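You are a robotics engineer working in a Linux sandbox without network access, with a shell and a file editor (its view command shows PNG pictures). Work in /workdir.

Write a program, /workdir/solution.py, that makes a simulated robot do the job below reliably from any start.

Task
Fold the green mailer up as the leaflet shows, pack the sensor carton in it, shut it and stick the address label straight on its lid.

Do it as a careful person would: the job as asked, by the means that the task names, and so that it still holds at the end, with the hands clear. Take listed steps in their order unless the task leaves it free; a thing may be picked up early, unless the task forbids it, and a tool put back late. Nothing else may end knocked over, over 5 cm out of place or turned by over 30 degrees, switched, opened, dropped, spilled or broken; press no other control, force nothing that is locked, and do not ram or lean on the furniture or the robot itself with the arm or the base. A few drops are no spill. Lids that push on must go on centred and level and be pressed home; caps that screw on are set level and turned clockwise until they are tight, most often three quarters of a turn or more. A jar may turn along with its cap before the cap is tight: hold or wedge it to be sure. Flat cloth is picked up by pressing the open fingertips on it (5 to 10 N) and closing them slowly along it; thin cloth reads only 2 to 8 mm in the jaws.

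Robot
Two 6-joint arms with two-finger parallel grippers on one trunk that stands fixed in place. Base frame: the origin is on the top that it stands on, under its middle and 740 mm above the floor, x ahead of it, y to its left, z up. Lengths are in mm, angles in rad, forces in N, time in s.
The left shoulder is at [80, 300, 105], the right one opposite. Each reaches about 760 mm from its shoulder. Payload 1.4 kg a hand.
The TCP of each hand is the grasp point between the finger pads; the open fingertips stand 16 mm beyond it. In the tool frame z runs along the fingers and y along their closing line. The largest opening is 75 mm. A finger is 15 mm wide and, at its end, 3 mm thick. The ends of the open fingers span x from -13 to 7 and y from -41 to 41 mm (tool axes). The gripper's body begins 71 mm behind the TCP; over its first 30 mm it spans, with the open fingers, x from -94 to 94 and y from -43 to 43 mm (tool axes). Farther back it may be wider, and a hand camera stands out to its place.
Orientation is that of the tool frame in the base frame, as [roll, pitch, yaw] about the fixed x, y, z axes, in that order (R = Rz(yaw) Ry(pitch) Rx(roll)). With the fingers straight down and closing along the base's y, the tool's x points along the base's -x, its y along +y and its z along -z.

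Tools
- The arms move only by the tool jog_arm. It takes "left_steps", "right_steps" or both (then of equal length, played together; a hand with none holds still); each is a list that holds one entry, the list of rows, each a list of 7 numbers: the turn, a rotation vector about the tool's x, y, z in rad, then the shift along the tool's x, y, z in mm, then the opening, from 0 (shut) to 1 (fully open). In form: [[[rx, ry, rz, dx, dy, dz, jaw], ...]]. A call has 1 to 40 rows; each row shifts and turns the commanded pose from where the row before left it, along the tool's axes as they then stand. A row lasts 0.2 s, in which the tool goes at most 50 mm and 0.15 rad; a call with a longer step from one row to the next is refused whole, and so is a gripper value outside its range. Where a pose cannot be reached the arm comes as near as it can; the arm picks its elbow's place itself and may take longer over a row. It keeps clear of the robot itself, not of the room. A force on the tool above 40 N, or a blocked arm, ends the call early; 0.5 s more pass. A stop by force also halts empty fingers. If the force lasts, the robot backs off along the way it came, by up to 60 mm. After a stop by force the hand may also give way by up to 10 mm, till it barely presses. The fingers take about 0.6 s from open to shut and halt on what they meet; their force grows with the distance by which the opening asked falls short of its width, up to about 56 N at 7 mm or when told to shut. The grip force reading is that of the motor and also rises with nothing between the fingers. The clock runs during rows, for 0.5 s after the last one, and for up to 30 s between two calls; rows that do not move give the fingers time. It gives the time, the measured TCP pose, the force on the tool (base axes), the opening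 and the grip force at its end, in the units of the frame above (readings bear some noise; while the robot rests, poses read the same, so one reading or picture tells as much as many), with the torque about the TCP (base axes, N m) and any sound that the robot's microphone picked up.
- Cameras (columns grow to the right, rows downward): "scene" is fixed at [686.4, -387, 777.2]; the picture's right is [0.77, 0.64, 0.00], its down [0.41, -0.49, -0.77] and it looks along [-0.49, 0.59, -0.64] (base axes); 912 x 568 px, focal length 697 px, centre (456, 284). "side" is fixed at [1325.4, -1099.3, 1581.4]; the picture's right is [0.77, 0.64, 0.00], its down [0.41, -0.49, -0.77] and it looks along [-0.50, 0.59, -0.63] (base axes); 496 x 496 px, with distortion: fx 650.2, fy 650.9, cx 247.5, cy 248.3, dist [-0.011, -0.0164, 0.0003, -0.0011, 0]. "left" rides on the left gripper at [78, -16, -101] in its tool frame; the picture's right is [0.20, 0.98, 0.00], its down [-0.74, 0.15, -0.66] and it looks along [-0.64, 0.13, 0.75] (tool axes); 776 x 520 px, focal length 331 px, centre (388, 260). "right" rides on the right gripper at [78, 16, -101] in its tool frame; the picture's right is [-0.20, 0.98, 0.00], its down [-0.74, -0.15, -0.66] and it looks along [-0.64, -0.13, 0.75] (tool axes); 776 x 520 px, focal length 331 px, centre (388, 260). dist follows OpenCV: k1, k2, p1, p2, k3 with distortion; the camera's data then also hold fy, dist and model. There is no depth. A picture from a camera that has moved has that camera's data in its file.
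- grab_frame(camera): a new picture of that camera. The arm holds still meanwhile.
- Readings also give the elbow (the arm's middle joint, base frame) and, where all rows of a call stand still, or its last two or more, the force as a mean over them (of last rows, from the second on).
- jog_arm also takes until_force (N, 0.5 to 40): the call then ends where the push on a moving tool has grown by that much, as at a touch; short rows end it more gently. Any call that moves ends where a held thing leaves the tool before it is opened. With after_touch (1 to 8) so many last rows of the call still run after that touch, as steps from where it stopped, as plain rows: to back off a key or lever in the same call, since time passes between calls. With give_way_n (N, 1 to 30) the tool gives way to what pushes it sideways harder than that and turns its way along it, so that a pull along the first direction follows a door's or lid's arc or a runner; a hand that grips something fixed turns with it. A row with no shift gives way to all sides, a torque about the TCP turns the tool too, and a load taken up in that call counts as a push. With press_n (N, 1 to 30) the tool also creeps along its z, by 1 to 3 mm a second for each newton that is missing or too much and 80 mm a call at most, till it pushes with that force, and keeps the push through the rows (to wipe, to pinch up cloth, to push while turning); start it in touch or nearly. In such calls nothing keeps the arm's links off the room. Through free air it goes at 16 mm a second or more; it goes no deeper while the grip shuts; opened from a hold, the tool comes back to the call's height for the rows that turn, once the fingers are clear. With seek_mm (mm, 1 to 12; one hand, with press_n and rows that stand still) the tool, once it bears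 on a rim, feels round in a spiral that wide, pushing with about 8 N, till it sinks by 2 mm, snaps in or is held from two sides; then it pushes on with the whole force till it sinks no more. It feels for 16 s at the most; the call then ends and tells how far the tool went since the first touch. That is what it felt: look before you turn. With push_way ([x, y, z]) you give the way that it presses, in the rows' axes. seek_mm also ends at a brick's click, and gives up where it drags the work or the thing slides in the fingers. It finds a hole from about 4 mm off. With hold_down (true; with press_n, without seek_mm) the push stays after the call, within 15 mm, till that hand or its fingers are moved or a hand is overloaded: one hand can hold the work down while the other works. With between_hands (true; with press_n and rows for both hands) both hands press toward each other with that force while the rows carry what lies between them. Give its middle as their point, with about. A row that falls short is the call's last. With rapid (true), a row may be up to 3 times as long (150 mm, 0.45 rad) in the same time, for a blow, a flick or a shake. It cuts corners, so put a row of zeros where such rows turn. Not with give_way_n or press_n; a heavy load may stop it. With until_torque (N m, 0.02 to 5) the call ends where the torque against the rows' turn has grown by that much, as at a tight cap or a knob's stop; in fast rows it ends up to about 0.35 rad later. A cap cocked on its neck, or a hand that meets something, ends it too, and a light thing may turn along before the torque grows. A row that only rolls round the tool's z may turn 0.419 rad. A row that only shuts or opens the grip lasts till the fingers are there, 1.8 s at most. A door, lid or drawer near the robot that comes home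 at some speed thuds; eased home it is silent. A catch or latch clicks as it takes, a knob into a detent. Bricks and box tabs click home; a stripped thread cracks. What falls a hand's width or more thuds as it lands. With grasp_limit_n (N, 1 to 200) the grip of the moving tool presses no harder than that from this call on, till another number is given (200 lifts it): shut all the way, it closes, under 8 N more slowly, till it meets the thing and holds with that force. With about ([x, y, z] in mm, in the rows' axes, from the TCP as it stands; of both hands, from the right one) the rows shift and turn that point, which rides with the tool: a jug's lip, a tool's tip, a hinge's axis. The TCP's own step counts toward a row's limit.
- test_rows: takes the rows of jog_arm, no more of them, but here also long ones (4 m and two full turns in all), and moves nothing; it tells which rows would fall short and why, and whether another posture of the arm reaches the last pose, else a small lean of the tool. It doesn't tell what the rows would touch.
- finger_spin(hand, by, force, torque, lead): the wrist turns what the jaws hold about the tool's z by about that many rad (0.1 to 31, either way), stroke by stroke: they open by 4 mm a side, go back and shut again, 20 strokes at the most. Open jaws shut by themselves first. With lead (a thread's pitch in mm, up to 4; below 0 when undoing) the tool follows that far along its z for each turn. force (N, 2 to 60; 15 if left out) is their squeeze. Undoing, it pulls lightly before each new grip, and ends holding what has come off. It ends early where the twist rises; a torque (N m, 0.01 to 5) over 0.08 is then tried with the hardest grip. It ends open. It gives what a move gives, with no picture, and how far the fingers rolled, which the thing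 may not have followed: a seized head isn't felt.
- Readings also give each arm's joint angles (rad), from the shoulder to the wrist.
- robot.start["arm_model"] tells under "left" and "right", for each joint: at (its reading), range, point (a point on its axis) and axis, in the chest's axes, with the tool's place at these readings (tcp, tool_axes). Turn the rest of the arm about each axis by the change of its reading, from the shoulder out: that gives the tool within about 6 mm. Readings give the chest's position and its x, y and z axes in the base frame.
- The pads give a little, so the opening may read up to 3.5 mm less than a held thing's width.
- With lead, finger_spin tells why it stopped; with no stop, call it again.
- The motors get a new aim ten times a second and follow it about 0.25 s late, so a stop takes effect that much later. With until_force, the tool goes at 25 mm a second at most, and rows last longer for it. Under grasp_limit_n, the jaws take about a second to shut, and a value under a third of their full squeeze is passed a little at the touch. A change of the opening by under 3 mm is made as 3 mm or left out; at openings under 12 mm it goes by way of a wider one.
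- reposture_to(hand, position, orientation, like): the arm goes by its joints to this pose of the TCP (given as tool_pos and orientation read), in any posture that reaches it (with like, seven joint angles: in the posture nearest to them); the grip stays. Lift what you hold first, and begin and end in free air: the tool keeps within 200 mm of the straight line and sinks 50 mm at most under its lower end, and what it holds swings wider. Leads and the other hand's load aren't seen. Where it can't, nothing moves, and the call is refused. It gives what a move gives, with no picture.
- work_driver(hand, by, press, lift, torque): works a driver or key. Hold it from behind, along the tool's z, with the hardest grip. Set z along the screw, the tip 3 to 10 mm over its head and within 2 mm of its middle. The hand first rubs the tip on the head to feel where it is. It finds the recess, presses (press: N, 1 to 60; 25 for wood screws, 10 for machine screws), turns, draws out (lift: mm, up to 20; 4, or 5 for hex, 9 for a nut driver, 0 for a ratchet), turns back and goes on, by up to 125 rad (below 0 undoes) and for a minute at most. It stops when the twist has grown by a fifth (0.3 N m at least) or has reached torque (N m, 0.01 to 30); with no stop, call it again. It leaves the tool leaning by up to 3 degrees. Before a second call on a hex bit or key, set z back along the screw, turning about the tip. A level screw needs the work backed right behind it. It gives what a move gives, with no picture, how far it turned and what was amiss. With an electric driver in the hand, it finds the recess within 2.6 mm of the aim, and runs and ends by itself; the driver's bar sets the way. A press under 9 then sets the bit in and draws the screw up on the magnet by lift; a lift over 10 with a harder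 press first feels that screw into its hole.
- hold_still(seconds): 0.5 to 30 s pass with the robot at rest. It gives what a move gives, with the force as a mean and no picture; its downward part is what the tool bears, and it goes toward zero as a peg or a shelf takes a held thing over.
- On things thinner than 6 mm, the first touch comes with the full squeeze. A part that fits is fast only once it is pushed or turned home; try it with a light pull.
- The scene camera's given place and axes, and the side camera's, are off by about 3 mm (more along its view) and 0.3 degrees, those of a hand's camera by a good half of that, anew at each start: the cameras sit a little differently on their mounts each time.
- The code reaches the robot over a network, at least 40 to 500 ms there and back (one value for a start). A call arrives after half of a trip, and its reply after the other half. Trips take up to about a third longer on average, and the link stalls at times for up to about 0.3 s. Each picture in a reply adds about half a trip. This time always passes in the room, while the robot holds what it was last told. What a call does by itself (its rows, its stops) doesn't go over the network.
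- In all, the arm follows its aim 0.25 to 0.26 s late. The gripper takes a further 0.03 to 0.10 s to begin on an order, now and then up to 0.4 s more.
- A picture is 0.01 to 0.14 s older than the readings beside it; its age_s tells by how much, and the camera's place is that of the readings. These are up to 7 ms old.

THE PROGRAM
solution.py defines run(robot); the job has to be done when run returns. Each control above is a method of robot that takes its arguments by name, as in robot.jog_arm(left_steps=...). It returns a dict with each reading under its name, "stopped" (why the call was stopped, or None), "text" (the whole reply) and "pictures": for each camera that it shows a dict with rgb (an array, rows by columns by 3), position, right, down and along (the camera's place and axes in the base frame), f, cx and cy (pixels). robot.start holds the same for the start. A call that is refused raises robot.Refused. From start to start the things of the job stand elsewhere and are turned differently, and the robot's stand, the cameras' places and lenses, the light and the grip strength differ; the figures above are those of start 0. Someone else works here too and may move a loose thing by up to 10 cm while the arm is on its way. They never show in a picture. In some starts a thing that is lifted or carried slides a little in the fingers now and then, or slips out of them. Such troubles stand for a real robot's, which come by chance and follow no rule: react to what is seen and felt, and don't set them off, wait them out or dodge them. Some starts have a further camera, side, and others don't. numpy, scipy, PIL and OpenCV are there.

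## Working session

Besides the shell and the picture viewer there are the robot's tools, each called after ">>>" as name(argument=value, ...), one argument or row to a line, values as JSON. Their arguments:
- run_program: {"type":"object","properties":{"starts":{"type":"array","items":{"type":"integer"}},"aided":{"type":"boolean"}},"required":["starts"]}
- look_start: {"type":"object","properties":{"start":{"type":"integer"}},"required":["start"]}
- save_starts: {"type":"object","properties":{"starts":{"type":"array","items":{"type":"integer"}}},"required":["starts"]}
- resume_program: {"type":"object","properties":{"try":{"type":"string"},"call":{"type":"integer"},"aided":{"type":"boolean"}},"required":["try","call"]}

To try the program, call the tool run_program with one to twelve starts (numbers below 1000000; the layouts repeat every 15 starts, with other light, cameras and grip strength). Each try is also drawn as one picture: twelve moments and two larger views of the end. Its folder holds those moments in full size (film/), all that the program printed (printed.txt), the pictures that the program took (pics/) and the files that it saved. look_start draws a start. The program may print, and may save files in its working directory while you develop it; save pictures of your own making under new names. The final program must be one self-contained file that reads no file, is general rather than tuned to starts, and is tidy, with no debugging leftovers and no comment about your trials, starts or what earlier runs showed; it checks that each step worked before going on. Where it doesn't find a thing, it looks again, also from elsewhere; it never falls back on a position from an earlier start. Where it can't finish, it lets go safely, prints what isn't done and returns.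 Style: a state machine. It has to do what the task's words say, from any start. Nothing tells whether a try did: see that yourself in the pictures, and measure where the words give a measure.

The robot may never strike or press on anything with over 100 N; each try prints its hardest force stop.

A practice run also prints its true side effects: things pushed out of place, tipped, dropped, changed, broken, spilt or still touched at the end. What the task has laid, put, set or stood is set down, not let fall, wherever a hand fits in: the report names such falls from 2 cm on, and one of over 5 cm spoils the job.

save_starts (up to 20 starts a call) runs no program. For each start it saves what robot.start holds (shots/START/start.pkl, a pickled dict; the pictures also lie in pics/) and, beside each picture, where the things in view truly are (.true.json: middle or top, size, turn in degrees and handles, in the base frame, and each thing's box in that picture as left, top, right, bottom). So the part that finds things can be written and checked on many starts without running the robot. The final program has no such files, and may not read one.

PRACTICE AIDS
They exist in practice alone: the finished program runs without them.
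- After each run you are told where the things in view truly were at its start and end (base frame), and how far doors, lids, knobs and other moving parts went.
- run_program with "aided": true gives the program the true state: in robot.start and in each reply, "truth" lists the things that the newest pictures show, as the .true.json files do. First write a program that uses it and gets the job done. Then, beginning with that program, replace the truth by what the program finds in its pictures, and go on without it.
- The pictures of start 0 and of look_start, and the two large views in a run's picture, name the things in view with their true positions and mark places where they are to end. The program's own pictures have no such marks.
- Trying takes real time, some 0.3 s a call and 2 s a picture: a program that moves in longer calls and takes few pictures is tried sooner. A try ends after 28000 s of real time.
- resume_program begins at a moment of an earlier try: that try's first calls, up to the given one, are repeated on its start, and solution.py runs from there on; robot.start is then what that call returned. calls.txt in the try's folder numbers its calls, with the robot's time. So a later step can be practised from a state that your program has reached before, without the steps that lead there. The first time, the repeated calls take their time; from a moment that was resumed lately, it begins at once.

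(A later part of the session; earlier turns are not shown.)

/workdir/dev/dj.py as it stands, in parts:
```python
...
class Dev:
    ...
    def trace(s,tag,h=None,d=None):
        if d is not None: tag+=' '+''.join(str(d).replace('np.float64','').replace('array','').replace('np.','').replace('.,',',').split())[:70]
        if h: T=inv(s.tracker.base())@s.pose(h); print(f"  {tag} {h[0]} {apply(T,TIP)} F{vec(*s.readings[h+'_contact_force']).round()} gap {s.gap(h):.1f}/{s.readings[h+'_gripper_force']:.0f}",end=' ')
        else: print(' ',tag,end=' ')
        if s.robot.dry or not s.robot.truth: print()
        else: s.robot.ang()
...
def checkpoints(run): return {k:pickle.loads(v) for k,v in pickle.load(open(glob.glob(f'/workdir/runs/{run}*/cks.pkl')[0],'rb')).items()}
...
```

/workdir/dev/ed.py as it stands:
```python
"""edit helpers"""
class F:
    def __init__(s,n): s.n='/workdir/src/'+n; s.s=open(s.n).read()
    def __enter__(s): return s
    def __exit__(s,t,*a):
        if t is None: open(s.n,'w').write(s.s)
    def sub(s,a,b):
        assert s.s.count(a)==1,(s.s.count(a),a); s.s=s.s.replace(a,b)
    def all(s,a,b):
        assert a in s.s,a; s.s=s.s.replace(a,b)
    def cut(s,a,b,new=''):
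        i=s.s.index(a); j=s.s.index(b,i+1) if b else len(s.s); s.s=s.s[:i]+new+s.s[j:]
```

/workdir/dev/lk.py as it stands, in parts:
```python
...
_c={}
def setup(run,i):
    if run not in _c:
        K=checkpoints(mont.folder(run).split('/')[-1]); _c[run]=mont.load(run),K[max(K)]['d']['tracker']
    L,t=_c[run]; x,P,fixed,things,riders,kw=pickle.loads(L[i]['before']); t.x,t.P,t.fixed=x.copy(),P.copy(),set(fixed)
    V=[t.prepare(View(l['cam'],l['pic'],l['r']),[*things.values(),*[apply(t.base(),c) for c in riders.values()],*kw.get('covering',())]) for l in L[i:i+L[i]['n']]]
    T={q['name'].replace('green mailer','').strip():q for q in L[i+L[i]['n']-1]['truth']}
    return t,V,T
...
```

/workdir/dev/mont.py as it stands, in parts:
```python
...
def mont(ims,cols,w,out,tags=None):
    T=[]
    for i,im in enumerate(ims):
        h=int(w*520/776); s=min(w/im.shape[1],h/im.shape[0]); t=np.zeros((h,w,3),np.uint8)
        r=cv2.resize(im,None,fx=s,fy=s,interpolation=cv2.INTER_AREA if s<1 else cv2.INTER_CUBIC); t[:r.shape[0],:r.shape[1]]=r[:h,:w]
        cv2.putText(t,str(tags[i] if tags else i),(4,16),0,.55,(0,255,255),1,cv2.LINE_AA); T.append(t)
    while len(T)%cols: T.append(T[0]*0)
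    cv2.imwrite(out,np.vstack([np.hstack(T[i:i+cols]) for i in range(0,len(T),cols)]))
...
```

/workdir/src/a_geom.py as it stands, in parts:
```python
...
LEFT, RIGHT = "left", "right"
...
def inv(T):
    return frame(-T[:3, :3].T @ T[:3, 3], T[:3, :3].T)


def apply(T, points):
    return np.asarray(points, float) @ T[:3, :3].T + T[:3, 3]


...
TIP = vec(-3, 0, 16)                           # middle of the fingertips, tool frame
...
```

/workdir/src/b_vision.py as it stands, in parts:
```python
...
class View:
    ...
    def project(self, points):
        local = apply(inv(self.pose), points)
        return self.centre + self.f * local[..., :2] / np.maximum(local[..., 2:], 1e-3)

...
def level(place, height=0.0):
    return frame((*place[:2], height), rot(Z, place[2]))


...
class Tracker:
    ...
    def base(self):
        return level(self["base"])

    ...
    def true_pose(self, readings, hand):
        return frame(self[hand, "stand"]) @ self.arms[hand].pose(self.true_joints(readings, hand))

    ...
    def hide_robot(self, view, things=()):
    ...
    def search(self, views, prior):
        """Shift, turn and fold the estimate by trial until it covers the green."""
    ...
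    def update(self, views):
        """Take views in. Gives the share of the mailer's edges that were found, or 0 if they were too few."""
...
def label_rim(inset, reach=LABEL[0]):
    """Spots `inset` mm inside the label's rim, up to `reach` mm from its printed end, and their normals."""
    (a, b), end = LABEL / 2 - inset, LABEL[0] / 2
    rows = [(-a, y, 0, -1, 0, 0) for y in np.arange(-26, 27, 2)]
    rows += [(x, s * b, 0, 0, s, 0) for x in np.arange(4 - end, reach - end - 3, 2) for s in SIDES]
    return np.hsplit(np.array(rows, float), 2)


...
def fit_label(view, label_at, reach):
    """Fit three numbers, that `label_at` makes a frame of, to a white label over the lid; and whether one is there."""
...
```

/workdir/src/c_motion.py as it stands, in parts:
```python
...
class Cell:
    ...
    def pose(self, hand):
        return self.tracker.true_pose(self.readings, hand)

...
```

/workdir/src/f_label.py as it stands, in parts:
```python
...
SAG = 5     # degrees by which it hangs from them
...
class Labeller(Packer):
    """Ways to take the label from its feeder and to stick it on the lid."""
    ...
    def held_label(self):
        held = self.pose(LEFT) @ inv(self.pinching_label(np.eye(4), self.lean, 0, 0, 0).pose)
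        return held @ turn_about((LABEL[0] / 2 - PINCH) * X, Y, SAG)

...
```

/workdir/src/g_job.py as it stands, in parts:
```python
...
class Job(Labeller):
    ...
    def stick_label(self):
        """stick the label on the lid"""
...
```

View /workdir/runs/060_start7/film.png

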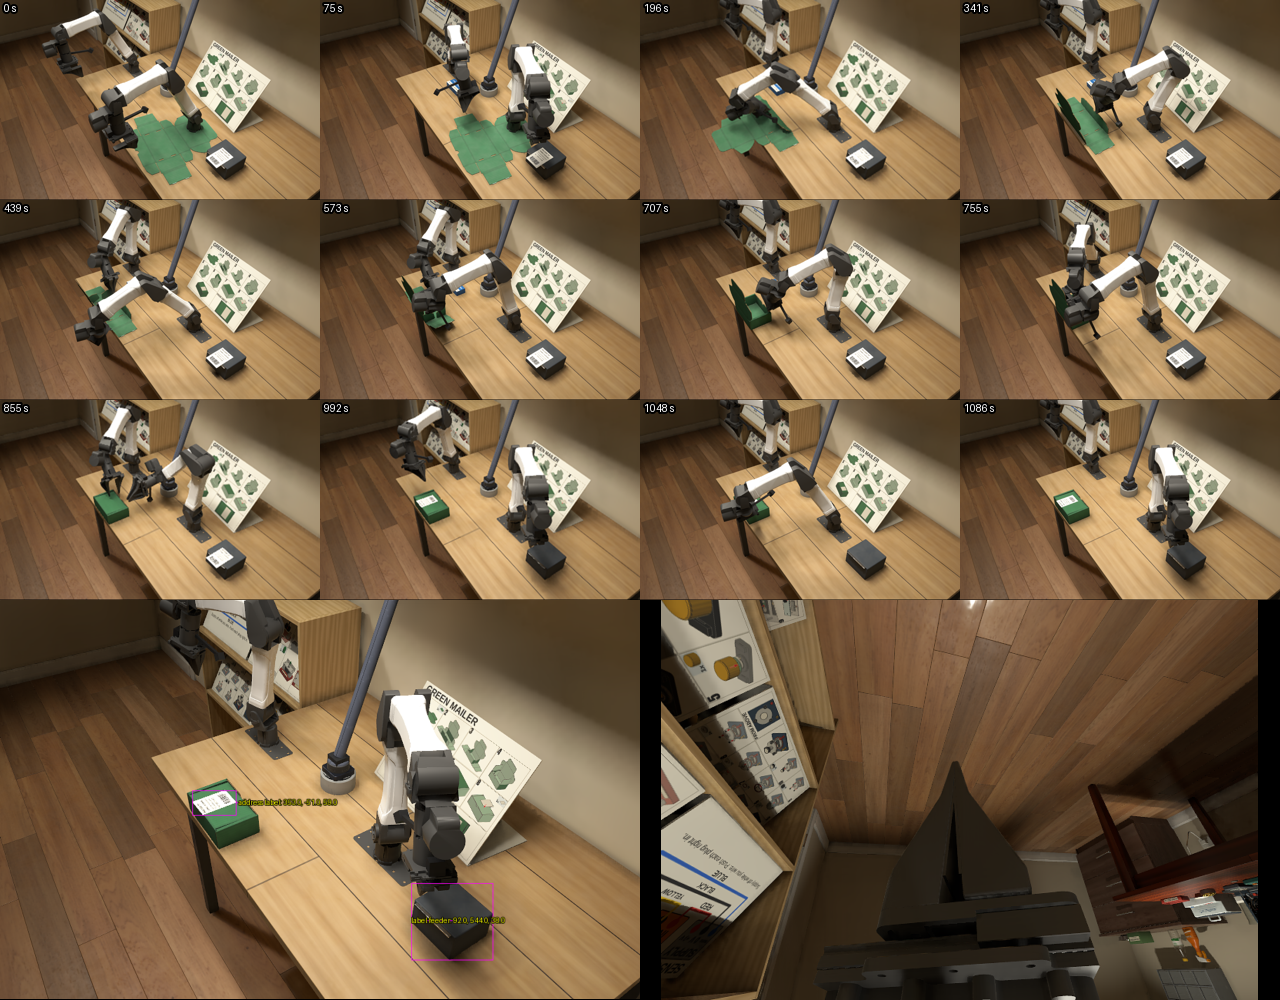

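```bash
cd /workdir/dev; cat mont.py; cat lk.py; sed -n '/^def find_label/,$p' ../src/b_vision.py; grep -A60 '^== stick_label' ../runs/060_start7/trace.txt | cut -c1-140 | head -24
```

```text
import sys,pickle,cv2,numpy as np,glob
def mont(ims,cols,w,out,tags=None):
    T=[]
    for i,im in enumerate(ims):
        h=int(w*520/776); s=min(w/im.shape[1],h/im.shape[0]); t=np.zeros((h,w,3),np.uint8)
        r=cv2.resize(im,None,fx=s,fy=s,interpolation=cv2.INTER_AREA if s<1 else cv2.INTER_CUBIC); t[:r.shape[0],:r.shape[1]]=r[:h,:w]
        cv2.putText(t,str(tags[i] if tags else i),(4,16),0,.55,(0,255,255),1,cv2.LINE_AA); T.append(t)
    while len(T)%cols: T.append(T[0]*0)
    cv2.imwrite(out,np.vstack([np.hstack(T[i:i+cols]) for i in range(0,len(T),cols)]))
def last(k=-1): return sorted(glob.glob('/workdir/runs/*'))[k]
class Pic(dict):
    def __missing__(s,k): return cv2.imread(s['file'])[...,::-1].copy()
def folder(d): return d if d.startswith('/') else glob.glob('/workdir/runs/'+(d.replace('_','_start') if '_' in d and 'start' not in d else d+'*'))[0]
def load(d=None):
    d=folder(d or last()); L=pickle.load(open(d+'/log.pkl','rb'))
    if L and 'rgb' not in L[0]['pic']:
        F=sorted(glob.glob(d+'/pics/*.png'),key=lambda f:int(f.split('/')[-1].split('_')[0]))[-len(L):]
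        for l,f in zip(L,F): assert l['cam'] in f.split('/')[-1]; l['pic']=Pic(l['pic'],file=f)
    return L
if __name__=='__main__':
    a=sys.argv[1:]; L=load(a[0] if a and a[0]!='-' else None)
    cols=int(a[1]) if len(a)>1 else 3; w=int(a[2]) if len(a)>2 else 500
    idx=eval(a[3]) if len(a)>3 else range(len(L))
    mont([np.ascontiguousarray(L[i]['pic']['rgb'][...,::-1]) for i in idx],cols,w,'/workdir/v/m.png',[f"{i} {L[i]['tag']}" for i in idx])
"""lk.py run idx... : replay looks, overlay"""
from dj import *
import mont
_c={}
def setup(run,i):
    if run not in _c:
        K=checkpoints(mont.folder(run).split('/')[-1]); _c[run]=mont.load(run),K[max(K)]['d']['tracker']
    L,t=_c[run]; x,P,fixed,things,riders,kw=pickle.loads(L[i]['before']); t.x,t.P,t.fixed=x.copy(),P.copy(),set(fixed)
    V=[t.prepare(View(l['cam'],l['pic'],l['r']),[*things.values(),*[apply(t.base(),c) for c in riders.values()],*kw.get('covering',())]) for l in L[i:i+L[i]['n']]]
    T={q['name'].replace('green mailer','').strip():q for q in L[i+L[i]['n']-1]['truth']}
    return t,V,T
def err(t,T):
    if '' not in T: return '',0
    b=T['']; d=t['base']-vec(*b['centre'][:2],b['yaw']-90); d[2]=(d[2]+180)%360-180
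    e={TN[n]:t.angle(TN[n])-q['now'] for n,q in T.items() if n in TN and TN[n] not in t.fixed}
    return f"{d.round()} "+' '.join(f'{ab(n)}{x:+.0f}' for n,x in e.items() if abs(x)>2.5),max(np.abs(d).max(),*map(abs,e.values()),0)
def overlay(t,v,gain=1.6):
    im=np.clip(255*(v.rgb/255.)**(1/gain),0,255).astype(np.uint8)[...,::-1].copy(); im[v.hidden>0]=im[v.hidden>0]*.6+(40,0,40)
    px,n,_,own,blur=t.edges(v)
    if len(px):
        m=v.green_ends(px,n,1.8*blur)
        for p,k in zip(px,m): cv2.circle(im,tuple(int(a*8) for a in p),12,(0,255,255) if np.isfinite(k) else (0,0,255),-1,cv2.LINE_AA,3)
    return im
def evid(v):
    e=np.clip((v.green-0.07)/0.04,-1,1); return np.dstack([(e<0)*-e*120,(e>0)*e*255,v.hidden*90]).astype(np.uint8)
if __name__=='__main__':
    ims=[]
    for i in map(int,sys.argv[2:]):
        t,V,T=setup(sys.argv[1],i); print('prior',*err(t,T)[:1],'sig FR',t.sigma('front')); a=overlay(t,V[0]); s=t.update(V); print(i,round(s,2),err(t,T)[0])
        ims+=[a,overlay(t,V[0]),evid(V[0]),overlay(t,V[-1])]
    mont.mont(ims,2,700,'/workdir/v/m.png')
def find_label(view):
    """The likeliest place and height of the white label on its dark feeder, if any, and whether that is sure."""
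    plain, light = plain_colours(view)
    white, dark = (np.where(view.hidden, 0, np.minimum(plain, s * light)).astype(np.float32) for s in SIDES)
    xs, ys = np.arange(-100, 560, 4.0), np.arange(-800, 800, 4.0)
    (whites, seen), (darks, _) = (view.from_above(xs, ys, LABEL_HEIGHT, image) for image in (white, dark))
    whites, darks = (cv2.blur(1.0 * (image > 0) * seen, (11, 11)) for image in (whites, darks))
    nearby = cv2.blur(darks, (25, 25))
    likely = whites * np.minimum(nearby, 0.4) * (cv2.blur(whites, (41, 41)) < 0.25)
    i, j = np.unravel_index(likely.argmax(), likely.shape)

    def parts(place):
        label, feeder = (view.cover([apply(level(place, LABEL_HEIGHT), corners)], 2)
                         for corners in (LABEL_CORNERS, cuboid(*zip(*FEEDER))))
        return white[::2, ::2][label > 0], dark[::2, ::2][feeder > label]

    def score(place):
        label, feeder = parts(place)
        return 2 * (label + 0.3).sum() + feeder.sum()

    def contrasts(place, height, width):
        inside, outside = (view.project(apply(level(place, height), label_rim(inset, 58)[0]))
                           for inset in (width, -width))
        return (view.sample(shade, inside) - view.sample(shade, outside)) * (view.free(inside) & view.free(outside))

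    def on_rim(place, height):
        place = vec(*view.on_level(view.project(vec(*place[:2], LABEL_HEIGHT)), height)[:2], place[2])
        for width, sizes in ((4, (4, 2)), (2, (2, 1)), (0.8, (1, 0.5, 0.25))):
            place = climb(lambda trial: contrasts(trial, height, width).mean(), place, sizes)
        return place, height

    if likely[i, j] < 0.08:
        return None, False
    place = max((climb(score, vec(xs[i], ys[j], yaw), (16, 12, 8, 8, 4)) for yaw in range(-180, 180, 45)), key=score)
    matching = min((part > 0).sum() / ((part != 0).sum() + 1) for part in parts(place))
    steep = unit(view.pose[:3, 3] - (*place[:2], LABEL_HEIGHT))[2] > sin(45)
    shade, errors = np.log(view.smooth.min(2) + 12), range(-15, 16, 2) if view.camera in HANDS and steep else [0]
    place, height = max((on_rim(place, LABEL_HEIGHT + error) for error in errors),
                        key=lambda fit: contrasts(*fit, 0.8).mean())
    sure = matching > 0.5 and (contrasts(place, height, 2.5) > 0.6).mean() > 0.85
    return (vec(*place, height) if matching > 0.4 else None), sure and (steep or view.camera not in HANDS)


def fit_label(view, label_at, reach):
    """Fit three numbers, that `label_at` makes a frame of, to a white label over the lid; and whether one is there."""
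    def contrasts(numbers, width):
        inside, outside = (view.project(apply(label_at(numbers), label_rim(inset, reach)[0]))
                           for inset in (width, -width))
        contrast = np.clip(view.sample(whiteness, inside) - view.sample(whiteness, outside), -1, 1)
        return contrast * (view.free(inside) & view.free(outside))

    whiteness = np.log(view.smooth.min(2) + 12) - np.clip(view.green / 0.14, 0, 1) / 2
    fits = []
    for numbers in cuboid((0,), (0, -12, 12), (0, -12, 12)):
        for width, sizes in ((7, (8, 6, 4)), (4, (4, 2)), (2, (2, 1)), (0.8, (1, 0.5, 0.25))):
            numbers = climb(lambda trial: contrasts(trial, width).mean(), numbers, sizes)
        fits.append(((contrasts(numbers, 2) > 0.45).mean(), contrasts(numbers, 0.8).mean(), numbers))
    share, _, numbers = max(fits, key=lambda fit: fit[0] + fit[1])
    return numbers, share > 0.6
== stick_label call 435 t 890 cpu 98
   look 117 r 309/327 0s err [-8.8 -0.6  0.1] BAD
  label (([14.8,1.5,-3.2]),True_) l [ 15.6  20.6 134. ] F[0. 1. 0.] gap 0.4/32 LI=91 w+=89 TU=89 w-=89 | [ 342.  -35. -180.] 0 c443
  laid l [14.4 17.1 73.9] F[ 0.  0. -0.] gap 0.4/31 LI=91 w+=89 TU=89 w-=89 | [ 343.  -35. -180.] 0 c449
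  let go l [ 40.1  -4.7 101.1] F[ 1. -1.  0.] gap 14.4/0 LI=91 w+=89 TU=89 w-=89 | [ 340.  -34. -180.] 0 c453
== press_label call 454 t 930 cpu 100 label [-13.  17.  59.] yaw 92 tilt 2 z [57.0, 62.0]
   look 119 r 331/376 0s err [-7.9 -1.1  0.3] BAD
  press the label on (180,85,-135) r [ -0.8  20.1 106.1] F[ 1. -0. -0.] gap 0.0/39 LI=91 w+=89 TU=89 w-=89 | [ 340.  -34. -180.] 0 c459
  rubbed r [  3.5  21.1 121.2] F[-1.  0. -1.] gap 0.0/39 LI=91 w+=89 TU=89 w-=89 | [ 340.  -34. -180.] 0 c467
== check_label call 467 t 991 cpu 102 label [-13.  17.  59.] yaw 92 tilt 2 z [57.0, 62.0]
  on lid (([-15.8,-3.2,1.5]),True_) LI=91 w+=89 TU=89 w-=89 | [ 340.  -34. -180.] 0 c469
Trying again to find the label straight on the lid: the label is not in its place.
   look 122 l 249/318 1s err [-8.7 -0.5 -0. ] BAD
   look 124 r 489/507 1s err [-8.9 -0.3  0.1] BAD
== check_label call 477 t 1012 cpu 105 label [-13.  17.  59.] yaw 92 tilt 2 z [57.0, 62.0]
  on lid (([-16.2,-4.,2.8]),True_) LI=91 w+=89 TU=89 w-=89 | [ 340.  -34. -180.] 0 c479
Trying again to find the label straight on the lid: the label is not in its place.
   look 127 l 237/312 1s err [-9.1 -1.1 -0.2] BAD
   look 129 r 490/516 1s err [-8.8 -0.6  0.1] fe--3 BAD
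== check_label call 487 t 1034 cpu 109 label [-13.  17.  59.] yaw 92 tilt 2 z [57.0, 62.0]
  on lid (([-16.,-4.,2.5]),True_) LI=91 w+=89 TU=89 w-=89 | [ 340.  -34. -180.] 0 c489
Trying again to find the label straight on the lid: the label is not in its place.
   look 132 l 238/304 1s err [-8.7 -0.8 -0.1] fe--3 be+-3 BAD
   look 134 r 499/514 1s err [-8.6 -0.4  0.1] fe--3 be+-3 BAD
```

```bash
cd /workdir/dev; export OMP_NUM_THREADS=1; grep -n "def label_rim" -B12 -A12 ../src/b_vision.py; cat > t61.py <<'E'
from lk import *
import re
ims=[]
for k in (3,4,6,7):
    run=f'060_{k}'; tr=open(f'/workdir/runs/060_start{k}/trace.txt').read()
    i=int(re.search(r'== stick_label.*\n\s+look (\d+)',tr)[1])
    t,V,T=setup(run,i); t.update(V); v=V[0]; r=_c[run][0][i]['r'] if 0 else None
    import lk; L=lk._c[run][0]; r=L[i]['r']
    K=checkpoints(f'060_start{k}'); lean=K[max(K)]['d']['lean']
    c=Labeller.__new__(Labeller); c.tracker=t; c.readings=r; c.lean=lean
    held=c.held_label(); goal=t.base()@ON_LID
    im=v.rgb[...,::-1].copy(); t.hide_robot(v)
    am,sure=fit_label(v,lambda n:goal@level(n)@inv(goal)@held,70)
    for M,col in((held,(0,0,255)),(goal@level(am)@inv(goal)@held,(0,255,255))):
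        for p in v.project(apply(M,label_rim(0,94)[0])): cv2.circle(im,tuple(int(a*8) for a in p),8,col,-1,cv2.LINE_AA,3)
    p=v.project(apply(t.true_pose(r,LEFT),TIP)); cv2.circle(im,tuple(int(a) for a in p),3,(255,0,255),-1)
    cx,cy=v.project(held[:3,3]).astype(int); ims.append(im[max(0,cy-100):cy+100,max(0,cx-150):cx+150])
    lab=[q for q in L[i]['truth'] if 'address' in q['name']]
    b=T['']; Bt=level((*b['centre'][:2],b['yaw']-90))
    print(k,lean,am,'held',apply(inv(t.base()),held[:3,3]),'tilt',np.degrees(np.arccos(held[2,2])).round(),[(apply(inv(Bt),q['centre']),q['yaw'],q['tilt'],q.get('foot_top_z')) for q in lab],'eye',apply(inv(t.base()),v.pose[:3,3]))
mont.mont(ims,2,640,'/workdir/v/m.png')
E
python3 t61.py
```

```text
461-def find_carton(view):
462-    """The likeliest place of the carton on the table, if any, and whether that is sure."""
463-    grid = cuboid(np.arange(-60, 560, 5), np.arange(-650, 650, 5), [CARTON[2]])
464-    pixels = view.project(grid)
465-    spots = grid[(view.sample(1.0 * carton_colours(view)[0], pixels) > 0.5) & view.inside(pixels), :2]
466-    if len(spots) < 8:
467-        return None, False
468-    middle = spots[cKDTree(spots).query_ball_point(spots, 40, return_length=True).argmax()]
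469-    middle = spots[np.linalg.norm(spots - middle, axis=1) < CARTON[0]].mean(0)
470-    return fit_carton(view, level, [vec(*middle, yaw) for yaw in range(0, 180, 20)])
471-
472-
473:def label_rim(inset, reach=LABEL[0]):
474-    """Spots `inset` mm inside the label's rim, up to `reach` mm from its printed end, and their normals."""
475-    (a, b), end = LABEL / 2 - inset, LABEL[0] / 2
476-    rows = [(-a, y, 0, -1, 0, 0) for y in np.arange(-26, 27, 2)]
477-    rows += [(x, s * b, 0, 0, s, 0) for x in np.arange(4 - end, reach - end - 3, 2) for s in SIDES]
478-    return np.hsplit(np.array(rows, float), 2)
479-
480-
481-def find_label(view):
482-    """The likeliest place and height of the white label on its dark feeder, if any, and whether that is sure."""
483-    plain, light = plain_colours(view)
484-    white, dark = (np.where(view.hidden, 0, np.minimum(plain, s * light)).astype(np.float32) for s in SIDES)
485-    xs, ys = np.arange(-100, 560, 4.0), np.arange(-800, 800, 4.0)
3 30 [12.8  3.  -3. ] held [ -9.2  19.7 113. ] tilt 35.0 [(array([ -3.,  24., 106.]), -91.0, 47, [73.0, 140.0])] eye [  3.6  75.2 336.7]
4 30 [13.5  4.  -4. ] held [-10.9  20.4 114.4] tilt 35.0 [(array([ -2.6,  25. , 109. ]), -90.0, 46, [75.0, 142.0])] eye [  6.1  80.9 332.6]
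6 40 [11.8  2.8 -2. ] held [-11.   20.6 113. ] tilt 35.0 [(array([ -4.4,  23.9, 107. ]), -91.0, 46, [73.0, 140.0])] eye [  5.2  82.6 327.6]
7 30 [14.8  1.5 -3.2] held [-11.4  21.2 115. ] tilt 35.0 [(array([ -2.,  24., 110.]), -92.0, 46, [77.0, 143.0])] eye [  6.7  78.7 335.7]
```

View /workdir/v/m.png

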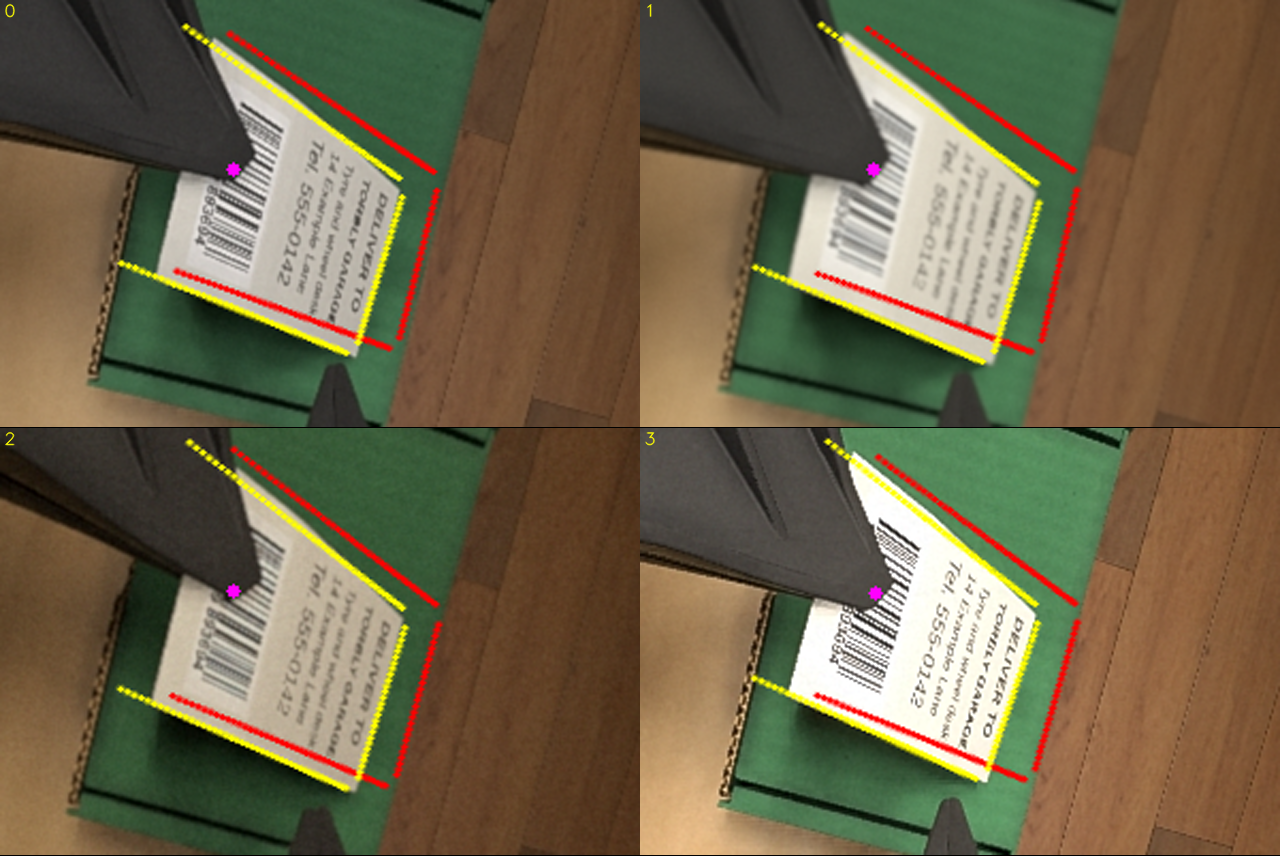

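```bash
cd /workdir/dev; export OMP_NUM_THREADS=1; python3 - <<'E'
from ed import F
with F('f_label.py') as f:
    f.sub('SAG = 5 ','SAG = 6 ')
    f.sub('* X, Y, SAG)','* X, Y, -SAG)')
E
sed -i 's/for k in (3,4,6,7)/for k in (3,4,6,7,8)/' t61.py; python3 t61.py | cut -c1-70; for k in 0 1 2 5 11; do echo "--- $k"; grep -n '^== lock_sides' ../runs/060_start$k/trace.txt | head -1;  done; sed -n 260,625p ../src/d_fold.py
```

```text
3 30 [ 0.8  3.8 -1.8] held [ -5.1  19.7 108.2] tilt 46.0 [(array([ -3.
4 30 [ 1.5  4.8 -2.8] held [ -6.8  20.4 109.6] tilt 46.0 [(array([ -2.
6 40 [-0.5  2.8 -1.5] held [ -6.9  20.6 108.2] tilt 46.0 [(array([ -4.
7 30 [ 2.5  2.5 -1.5] held [ -7.3  21.1 110.2] tilt 46.0 [(array([ -2.
8 30 [ 1.   2.8 -2.8] held [ -5.8  18.9 109.3] tilt 46.0 [(array([ -1.
--- 0
125:== lock_sides call 241 t 548 cpu 66
--- 1
120:== lock_sides call 225 t 556 cpu 64
--- 2
118:== lock_sides call 223 t 538 cpu 62
--- 5
105:== lock_sides call 208 t 482 cpu 63
--- 11
119:== lock_sides call 228 t 575 cpu 69
        if self.gap(hand) > 3.5:
            self.set_gap(hand, 0)
        self.trace("gripped", hand)
        if not 1 < self.gap(hand) < 6:
            self.let_go(hand, name, grip)
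            raise Failed("the fingers missed a panel")
        self.expect({name: steep}, 3, 4)

    def let_go(self, hand, name, grip):
        self.draw_off(hand, 24, (self.grip_depth(name, grip) + 16) / cos(grip[1]))

    def drag_way(self, goal):
        """Places that lead the mailer to the goal, turning it clockwise, clear of the other things."""
        start = self.tracker["base"].copy()
        outline = apply(inv(self.tracker.base()), np.vstack([apply(T, PANELS[name].cloud[::4])
                                                             for name, T in self.posed({"front": 90}).items()]))
        feet = [BALL * 55 + foot for foot in (0, *(arm.points[1] for arm in self.arms.values()))]
        things = cKDTree(np.vstack([*self.things.values(), *feet])[:, :2])
        turn = goal[2] - start[2]
        count = int(max(abs(turn) / 14, np.linalg.norm(goal[:2] - start[:2]) / 30)) + 1
        way = [start]
        for left in range(count, 0, -1):
            plain = way[-1] + (goal - way[-1]) / left
            turned = (outline @ rot(Z, plain[2]).T)[:, :2]

            def cost(place):
                room = things.query(turned + place[:2], distance_upper_bound=60)[0].min()
                return (np.linalg.norm(place - plain) + 4 * max(0, 30 - room)
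                        + 4 * max(0, place[0] + turned[:, 0].mean() - self.table_edge + 35))

            way.append(min(plain + cuboid(range(-30, 31, 10), range(-30, 31, 10), [0]), key=cost)
                       if left > 1 else goal)
        return way

    def front_grips(self, depth):
        return [((HALF_DEPTH + WALL - depth, v), lean, flip)
                for v, lean, flip in product((0, -30, 30, -55, 55), range(-40, 41, 10), SIDES)]

    def drag(self, goal):
        """Grip the front wall and take the mailer toward the goal, as far as one grip allows."""
        way, rest = self.drag_way(goal), self.tracker.angle("front")
        upright = max(rest, 88)
        stages = [self.posed({"front": upright}, place) for place in way]
        settled = max(rest, 0.52 * upright)

        def leaving(grip, end):
            for back in (0, 0, 38):
                step = self.grip_step("front", grip, stages[end], 24 + 0.6 * (upright - settled), back)
                step.pose[:3, 3] -= stages[end]["front"][:3, 2] * (step.gap - 20) / 2
                yield step

        def steps_of(grip, steep, end):
            yield from self.scoop_steps("front", grip, steep)
            yield from leaving(grip, end)
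            yield from (self.grip_step("front", grip, frames) for frames in stages[end::-2])

        options = [(3 * end - extra / 8, hand, (grip, rest + extra, end)) for end, extra, hand, grip
                   in product(range(len(way) - 1, 0, -2), (0, 20, 34, 47), HANDS, self.front_grips(28))
                   if rest + extra <= max(rest, 85)]
        hand, (grip, steep, end) = self.approach("drag the mailer", steps_of, options)
        self.scoop(hand, "front", grip, steep)
        raising = [self.posed({"front": angle}) for angle in np.linspace(steep, upright, 4)[1:]]
        self.move(hand, [self.grip_step("front", grip, frames, force=-Z) for frames in raising + stages[1:end + 1]], 16)
        self.trim(hand, self.grip_step("front", grip, stages[end]), np.eye(3)[:2], 1)
        self.trace("dragged %d of %d" % (end, len(way) - 1), hand)
        self.move(hand, list(leaving(grip, end)))
        self.expect({"front": settled}, 6, 8, way[end])
        self.look(hand)

    def station(self, y):
        """A place of the mailer at the table's edge, its front toward the robot."""
        return vec(max(self.table_edge - 62, min(300, self.table_edge - 45)), y, -180)

    def aside(self, side, more=0):
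        """The station for work on one side: the nearer the table's edge, the farther from the working arm."""
        return vec(self.table_edge - 62, side * (50 + more + 2 * max(0, 380 - self.table_edge)), -180)

    def stands_at(self, place, tolerances):
        return (np.abs(self.tracker["base"] - place) < tolerances).all()

    def release(self):
        if self.holding:
            super().release()
            self.expect({"front": 83}, 4, 4)

    def take(self, hand, place):
        """Grip the front wall, bring the mailer to a place and hold it down there."""
        self.release()
        rest, side = self.tracker.angle("front"), 1 if hand == RIGHT else -1
        start = self.tracker["base"].copy()
        stages = [self.posed({"front": 89}, start + (place - start) * t) for t in np.linspace(0, 1, 5)]

        def steps_of(grip):
            return [*self.scoop_steps("front", grip, rest),
                    *(self.grip_step("front", grip, frames) for frames in stages[::2])]

        options = [(lean + v / 2, hand, (((HALF_DEPTH + WALL - 17, side * v), side * lean, -side),))
                   for lean, v in product((30, 37, 44), (38, 46))]
        _, (grip,) = self.approach("take the mailer", steps_of, options)
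        self.scoop(hand, "front", grip, rest)
        self.move(hand, [self.grip_step("front", grip, frames, force=-Z) for frames in stages], 16)
        self.trim(hand, self.grip_step("front", grip, stages[-1]), np.eye(3)[:2], 1)
        self.hold_down(hand, 16, 24)
        self.expect({"front": 89}, 3, 6, place)
        self.trace("holds", hand)

    def carry_to(self, place):
        """Slide the mailer to a place with the hand that holds it, and let go."""
        for hand in HANDS:
            self.park(hand)
        (hand, (unloaded, gap)), before = self.holding.popitem(), self.tracker.base()
        self.expect(shift=5, place=place)
        self.play({hand: [(unloaded, 0), (self.tracker.base() @ inv(before) @ unloaded, 0)]}, 12)
        self.draw_off(hand, gap, 45)
        self.look(hand)

    def fold_front(self, top, place):
        """Bend the front wall over to `top`, and take the mailer to a place on the way back."""
        rest, start = self.tracker.angle("front"), self.tracker["base"].copy()
        settled = max(rest, KEEPS * top)

        def sweep(grip, angles, moved=0.0):
            return [self.grip_step("front", grip, self.posed({"front": angle}, start + (place - start) * moved),
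                                   force=-4 * Z) for angle in angles]

        def steps_of(grip, steep):
            yield from self.scoop_steps("front", grip, steep)
            yield from sweep(grip, (100, top)) + sweep(grip, [settled], 1)

        options = [(-extra / 8, hand, (grip, rest + extra))
                   for extra, hand, grip in product((0, 12, 24), HANDS, self.front_grips(28))]
        hand, (grip, steep) = self.approach("fold the front wall", steps_of, options)
        self.scoop(hand, "front", grip, steep)
        self.move(hand, sweep(grip, np.linspace(steep, top, 8)[1:]))
        self.trace("over", hand)
        self.wait(9)
        placed_there = self.grip_step("front", grip, self.posed({"front": settled}, place))
        self.move(hand, sweep(grip, np.linspace(top, settled, 6)[1:]) + [placed_there])
        self.trim(hand, placed_there, np.eye(3)[:2], 1)
        self.expect({"front": settled}, 4, 6, place)
        self.let_go(hand, "front", grip)
        self.look(hand)

    # The back wall is folded by a wing of the lid: up and past plumb while the other hand holds the mailer,
    # then on while the hand itself pushes the crease onto the table.

    def back_step(self, wing, grip, back, bend, push=0.0, moment=0.0):
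        """`push` (N) is downward, `moment` (N mm) is the one that the back wall's crease resists with."""
        frames = self.posed({"back": back, "lid": -LID_BACK * min(1, back / 60), wing: bend})
        forward = (moment / WALL + push * cos(back)) / max(sin(back), 0.5)
        step = self.grip_step(wing, grip, frames, force=forward * frames["base"][:3, 0] - push * Z)
        step.point = apply(inv(step.pose), apply(frames["lid"], (-115, wing[1] * 30, 0)))
        step.touch += ["lid"]
        return step

    def wing_grips(self, hand, leans):
        side = WINGS[hand][1]
        return [((-180, side * 103), side * lean, flip) for lean, flip in product(leans, SIDES)]

    def raise_back(self, hand, top):
        rest, wing = self.tracker.angle("back"), WINGS[hand]

        def raising(grip, bend, last, count):
            return [self.back_step(wing, grip, rest + (top - rest) * t, bend + (last - bend) * t, 0, 200 * t)
                    for t in np.linspace(0, 1, count)]

        def steps_of(grip, bend, last):
            return [*self.scoop_steps(wing, grip, bend), *raising(grip, bend, last, 4),
                    self.back_step(wing, grip, KEEPS * top, last)]

        options = [(-(bend + last) / 4, hand, (grip, bend, last)) for grip, bend, last
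                   in product(self.wing_grips(hand, (-30, -15, 0, 15, 30)), (15, 25, 35, 45), (0, 15, 30))
                   if last <= bend]
        _, (grip, bend, last) = self.approach("raise the back wall", steps_of, options)
        self.scoop(hand, wing, grip, bend)
        self.move(hand, raising(grip, bend, last, 10)[1:])
        self.trace("up", hand)
        self.wait(6)
        self.move(hand, [self.back_step(wing, grip, back, last) for back in np.linspace(top, KEEPS * top, 5)[1:]])
        self.expect({"back": KEEPS * top, "lid": 0, wing: last}, 6, 3)
        self.let_go(hand, wing, grip)
        self.expect({wing: max(0, 0.5 * bend - 8)}, 6, 1)
        self.look(hand)

    def fold_back(self, hand, top):
        """Stand the back wall plumb, after bending it on to `top` if that is more."""
        rest, wing, held = self.tracker.angle("back"), WINGS[hand], min(top, 112)

        def steps_of(grip, bend, last):
            steps = [*self.scoop_steps(wing, grip, bend), self.back_step(wing, grip, held, bend),
                     self.back_step(wing, grip, top, last)]
            steps[-1].beside = Step(PARKING[opposite(hand)]) if top > held else None
            return steps

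        def step(back, slack):
            moment = max(0, 32 + 2 * back - slack)
            push = min(np.interp(back, (70, 110), (3, 12)), max(4, moment / WALL / max(0.01, -cos(back))))
            return self.back_step(wing, grip, back, np.interp(back, (held, 150), (bend, last)), push, moment)

        options = [(-(bend - last) / 4, hand, (grip, bend + self.tracker.angle(wing), last)) for grip, bend, last
                   in product(self.wing_grips(hand, (-60, -45, -30, -15, 15, 30, 45, 60)), (0, 12, 24), (0, -12))]
        _, (grip, bend, last) = self.approach("fold the back wall", steps_of, options)
        self.scoop(hand, wing, grip, bend)
        self.move(hand, [step(back, 0 if top > held else 90) for back in np.linspace(rest, held, 8)[1:]])
        self.trace("held", hand)
        if top > held:
            self.expect({"back": held, "lid": -LID_BACK, wing: bend}, 6, 2)
            self.release()
            self.park(opposite(hand))
            self.trace("alone", hand)
            self.move(hand, [step(back, 0) for back in np.linspace(held, top, 6)[1:]])
            self.trace("over", hand)
            self.trim(hand, step(top, 0), np.eye(3)[2:])
            self.trace("trimmed", hand)
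            self.wait(8)
            self.correction[hand][:] = 0
            self.move(hand, [step(back, 3.5 * (top - back)) for back in np.linspace(top, 94, 7)[1:]])
        self.move(hand, [self.back_step(wing, grip, 94, 0, 0, 80)])
        self.trim(hand, self.back_step(wing, grip, 94, 0))
        self.trace("returned", hand)
        self.wait(3)
        self.expect({"back": 83, "lid": 0, wing: 0}, 6, 6)
        self.let_go(hand, wing, grip)
        self.look(hand)

    # An ear is swept round by the shut fingers.

    def touching(self, name, spot, R, frames):
        """The pose at which the shut fingers just touch the outside of a panel, their tip by `spot`."""
        pose = placed(apply(frames[name], (*spot, 0)), R, TIP)
        fingers = np.vstack([part.cloud for part in self.arms[LEFT].hand_parts(0)[:2]])
        local = apply(inv(frames[name]) @ pose, fingers)
        depth = local[PANELS[name].depth_inside(local[:, :2]) > -2, 2].max()
        return frame(-frames[name][:3, 2] * depth) @ pose

    def ear_steps(self, name, top, aims, height, count=5):
        """`aims` are the fingers' heading (from straight inward to the back), pitch and roll at EAR_STAGES."""
        panel, rest = PANELS[name], self.tracker.angle(name)
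        side, spot = name[1], (np.sign(panel.corners[0, 0]) * (HALF_DEPTH + height), name[1] * 127)
        steps = []
        for angle in [rest - 25, *np.linspace(rest, top, count)]:
            heading, pitch, roll = (np.interp(angle, EAR_STAGES, values) for values in aims)
            R = self.tracker.base()[:3, :3] @ aimed(-side * (90 + heading), pitch, side * roll)
            frames = self.posed({name: angle})
            push = max(0, panel.stiffness * min(angle - rest, 0.42 * angle + 7) / 38)
            steps.append(Step(self.touching(name, spot, R, frames), force=push * frames[name][:3, 2],
                              frames=self.posed({name: max(angle, rest)}), touch=[name]))
        pose = steps[0].pose
        return [Step(frame(-pose[:3, 2] * 35) @ pose)] + steps

    def fold_ear(self, name, top):
        hand, rest = WORKER[name[1]], self.tracker.angle(name)
        if name[0] == "back ear":
            aims = [(vec(10, 35, 60, 78, 82, 92) + turn, vec(45, 38, 43, 44, 42, 36) + tilt,
                     vec(-60, -85, -120, -145, -158, -180) + roll)
                    for turn, tilt, roll in product((0, -10, -20), (0, -5, 6), (0, -12, 12))]
        else:
            aims = [np.outer(aim, np.ones(6)) for aim in product((10, -5, -20), (35, 50, 65), (0, 90, -90, 180))]
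        options = [(-height / 2, hand, (top, aim, height)) for aim, height in product(aims, (14, 20, 26))]
        hand, details = self.approach("fold an ear", partial(self.ear_steps, name), options)
        steps = self.ear_steps(name, *details, 12)
        self.move(hand, steps, 12)
        self.trace("swept", hand)
        self.trim(hand, steps[-1])
        self.trace("trimmed", hand)
        self.wait(7)
        self.expect({name: max(rest, 0.57 * top)}, 6, 2)
        self.tracker.loosen(name[0][:-4], 7 if name[0] == "back ear" else 1)
        self.correction[hand][:] = 0
        self.move(hand, self.ear_steps(name, *details)[::-1], 15)
        self.look(hand)

    # A side flap lies flat. Tipping the mailer onto it by the front wall starts its crease.

    def tipped(self, side, angle):
        base = self.tracker.base() @ turn_about(vec(0, side * HALF_WIDTH, 0), X, -side * angle)
        angles = {name: self.tracker.angle(name) for name in CREASES}
        return panel_frames(base, {**angles, "front": 88, ("outer", side): max(angle, angles["outer", side])})

    def tip_over(self, side, top):
        self.release()
        rest = self.tracker.angle("front")

        def tipping(grip, angles):
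            for angle in angles:
                frames = self.tipped(side, angle)
                step = self.grip_step("front", grip, frames, force=-5 * Z * min(1, angle / 15))
                step.point = apply(inv(step.pose), apply(frames["outer", side], (50, side * 135, 0)))
                yield step

        def steps_of(grip):
            return [*self.scoop_steps("front", grip, rest), *tipping(grip, (0, top / 2, top))]

        options = [(side * grip[0][1] / 8, hand, (grip,)) for hand, grip in product(HANDS, self.front_grips(26))]
        hand, (grip,) = self.approach("tip the mailer", steps_of, options)
        self.scoop(hand, "front", grip, rest)
        self.move(hand, list(tipping(grip, np.linspace(0, top, 7))))
        self.trace("tipped", hand)
        self.wait(5)
        self.move(hand, list(tipping(grip, np.linspace(top, 0, 7))))
        self.trace("down", hand)
        self.expect({"front": 85, ("outer", side): 0.5 * top}, 7, 8)
        self.let_go(hand, "front", grip)
        self.look(hand)

    # The side is rolled up by the open hand: the upper fingertip leads the inner wall up, over and down
    # into the mailer, the lower one comes to bear on the outer wall, and shutting clicks the tabs home.

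    def roll_step(self, side, hold, outer, curl, reach, pitch, gap, push):
        """The upper fingertip is on the inner wall, `reach` from its crease, and pushes it with `push` N."""
        along, first, last, flip = hold
        lean = np.interp(outer + curl, (45, 125), (first, last))
        frames = self.posed({("outer", side): outer, ("top", side): curl, ("inner", side): curl, "lid": -LID_BACK})
        fingers = vec(0, -side * cos(pitch), -sin(pitch)) * cos(lean) - X * sin(lean)
        closing = flip * vec(0, -side * sin(pitch), cos(pitch))
        R = self.tracker.base()[:3, :3] @ np.array([cross(closing, fingers), closing, fingers]).T
        upper = TIP + flip * Y * (gap / 2 + np.interp(curl, (20, 60), (3, 0)))
        wall = frames["inner", side]
        pose = placed(apply(wall, (along, side * (153 + reach), -7 * sin(lean))), R, upper)
        touch = [(name, side) for name in ("outer", "top", "inner")]
        return Step(pose, gap, push * wall[:3, 2], upper, frames=frames, touch=touch)

    def roll_steps(self, side, hold, low):
        rest = self.tracker.angle(("outer", side))
        stages = [(rest, 0, 42, low, 14, 0), (max(rest, 45), 3, 40, low, 20, 1.5), (68, 8, 38, low, 45, 2),
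                  (90, 14, 37, low + 4, 66, 3), (90, 30, 36, 48, 66, 4), (90, 45, 36, 58, 56, 4),
                  (90, 60, 34, 70, 42, 3), (90, 72, 33, 82, 30, 1.5), (90, 82, 34, 90, 26, 0)]
        steps = [self.roll_step(side, hold, *stage) for stage in stages]
        under = frame(-9 * Z) @ steps[0].pose
        away = frame(self.tracker.base()[:3, 1] * side * 34) @ under
        return [Step(away, 14), Step(under, 14, touch=steps[0].touch)] + steps

    def click_home(self, hand, squeeze):
        """Shut the fingers on a side wall and stroke it down till its tabs click; gives the clicks heard."""
        self.set_gap(hand, 0, grasp_limit_n=200)
        self.trace("shut", hand)
        clicks, unloaded = self.readings["text"].count("click"), self.aim[hand]
        self.set_gap(hand, 0, grasp_limit_n=squeeze)
        for _ in range(5):
            if clicks < 2 and apply(self.pose(hand), TIP)[2] > 9 and self.readings[hand + "_contact_force"][2] < 31:
                self.bear(hand, -8 * Z)
                self.trace("down", hand)
                clicks += self.readings["text"].count("click")
        self.play({hand: [(frame((self.pose(hand) - unloaded)[2, 3] * Z) @ unloaded, 0)]}, 8)
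        return clicks

    def roll_side(self, side):
        hand = WORKER[side]
        options = [(-abs(last - first) / 8 - low / 6, hand, ((along, first, last, flip), low))
                   for (along, last), first, flip, low
                   in product(((27, 13), (22, 20), (17, 28)), (-10, 0, 10, 20), SIDES, (25, 35, 45))]
        hand, details = self.approach("roll up a side", partial(self.roll_steps, side), options)
        steps = self.roll_steps(side, *details)
        self.move(hand, steps, 8)
        self.trim(hand, steps[-1])
        self.trace("rolled", hand)
        clicks = self.click_home(hand, 16)
        if clicks < 2:
            self.move(hand, [Step(self.pose(hand), 16)] * 3 + [Step(steps[-1].pose, 16)], 8)
            clicks += self.click_home(hand, 24)
        self.draw_off(hand, 24, 75)
        self.play({hand: [(frame(self.tracker.base()[:3, 1] * side * 80) @ self.aim[hand], 24)]}, 20)
        self.expect({(name, side): angle for name, angle in (LOCKED if clicks else SPRUNG).items()}, 3, 3)
        if clicks:
            self.tracker.fixed |= {(name, side) for name in LOCKED}
        self.look(hand)
```

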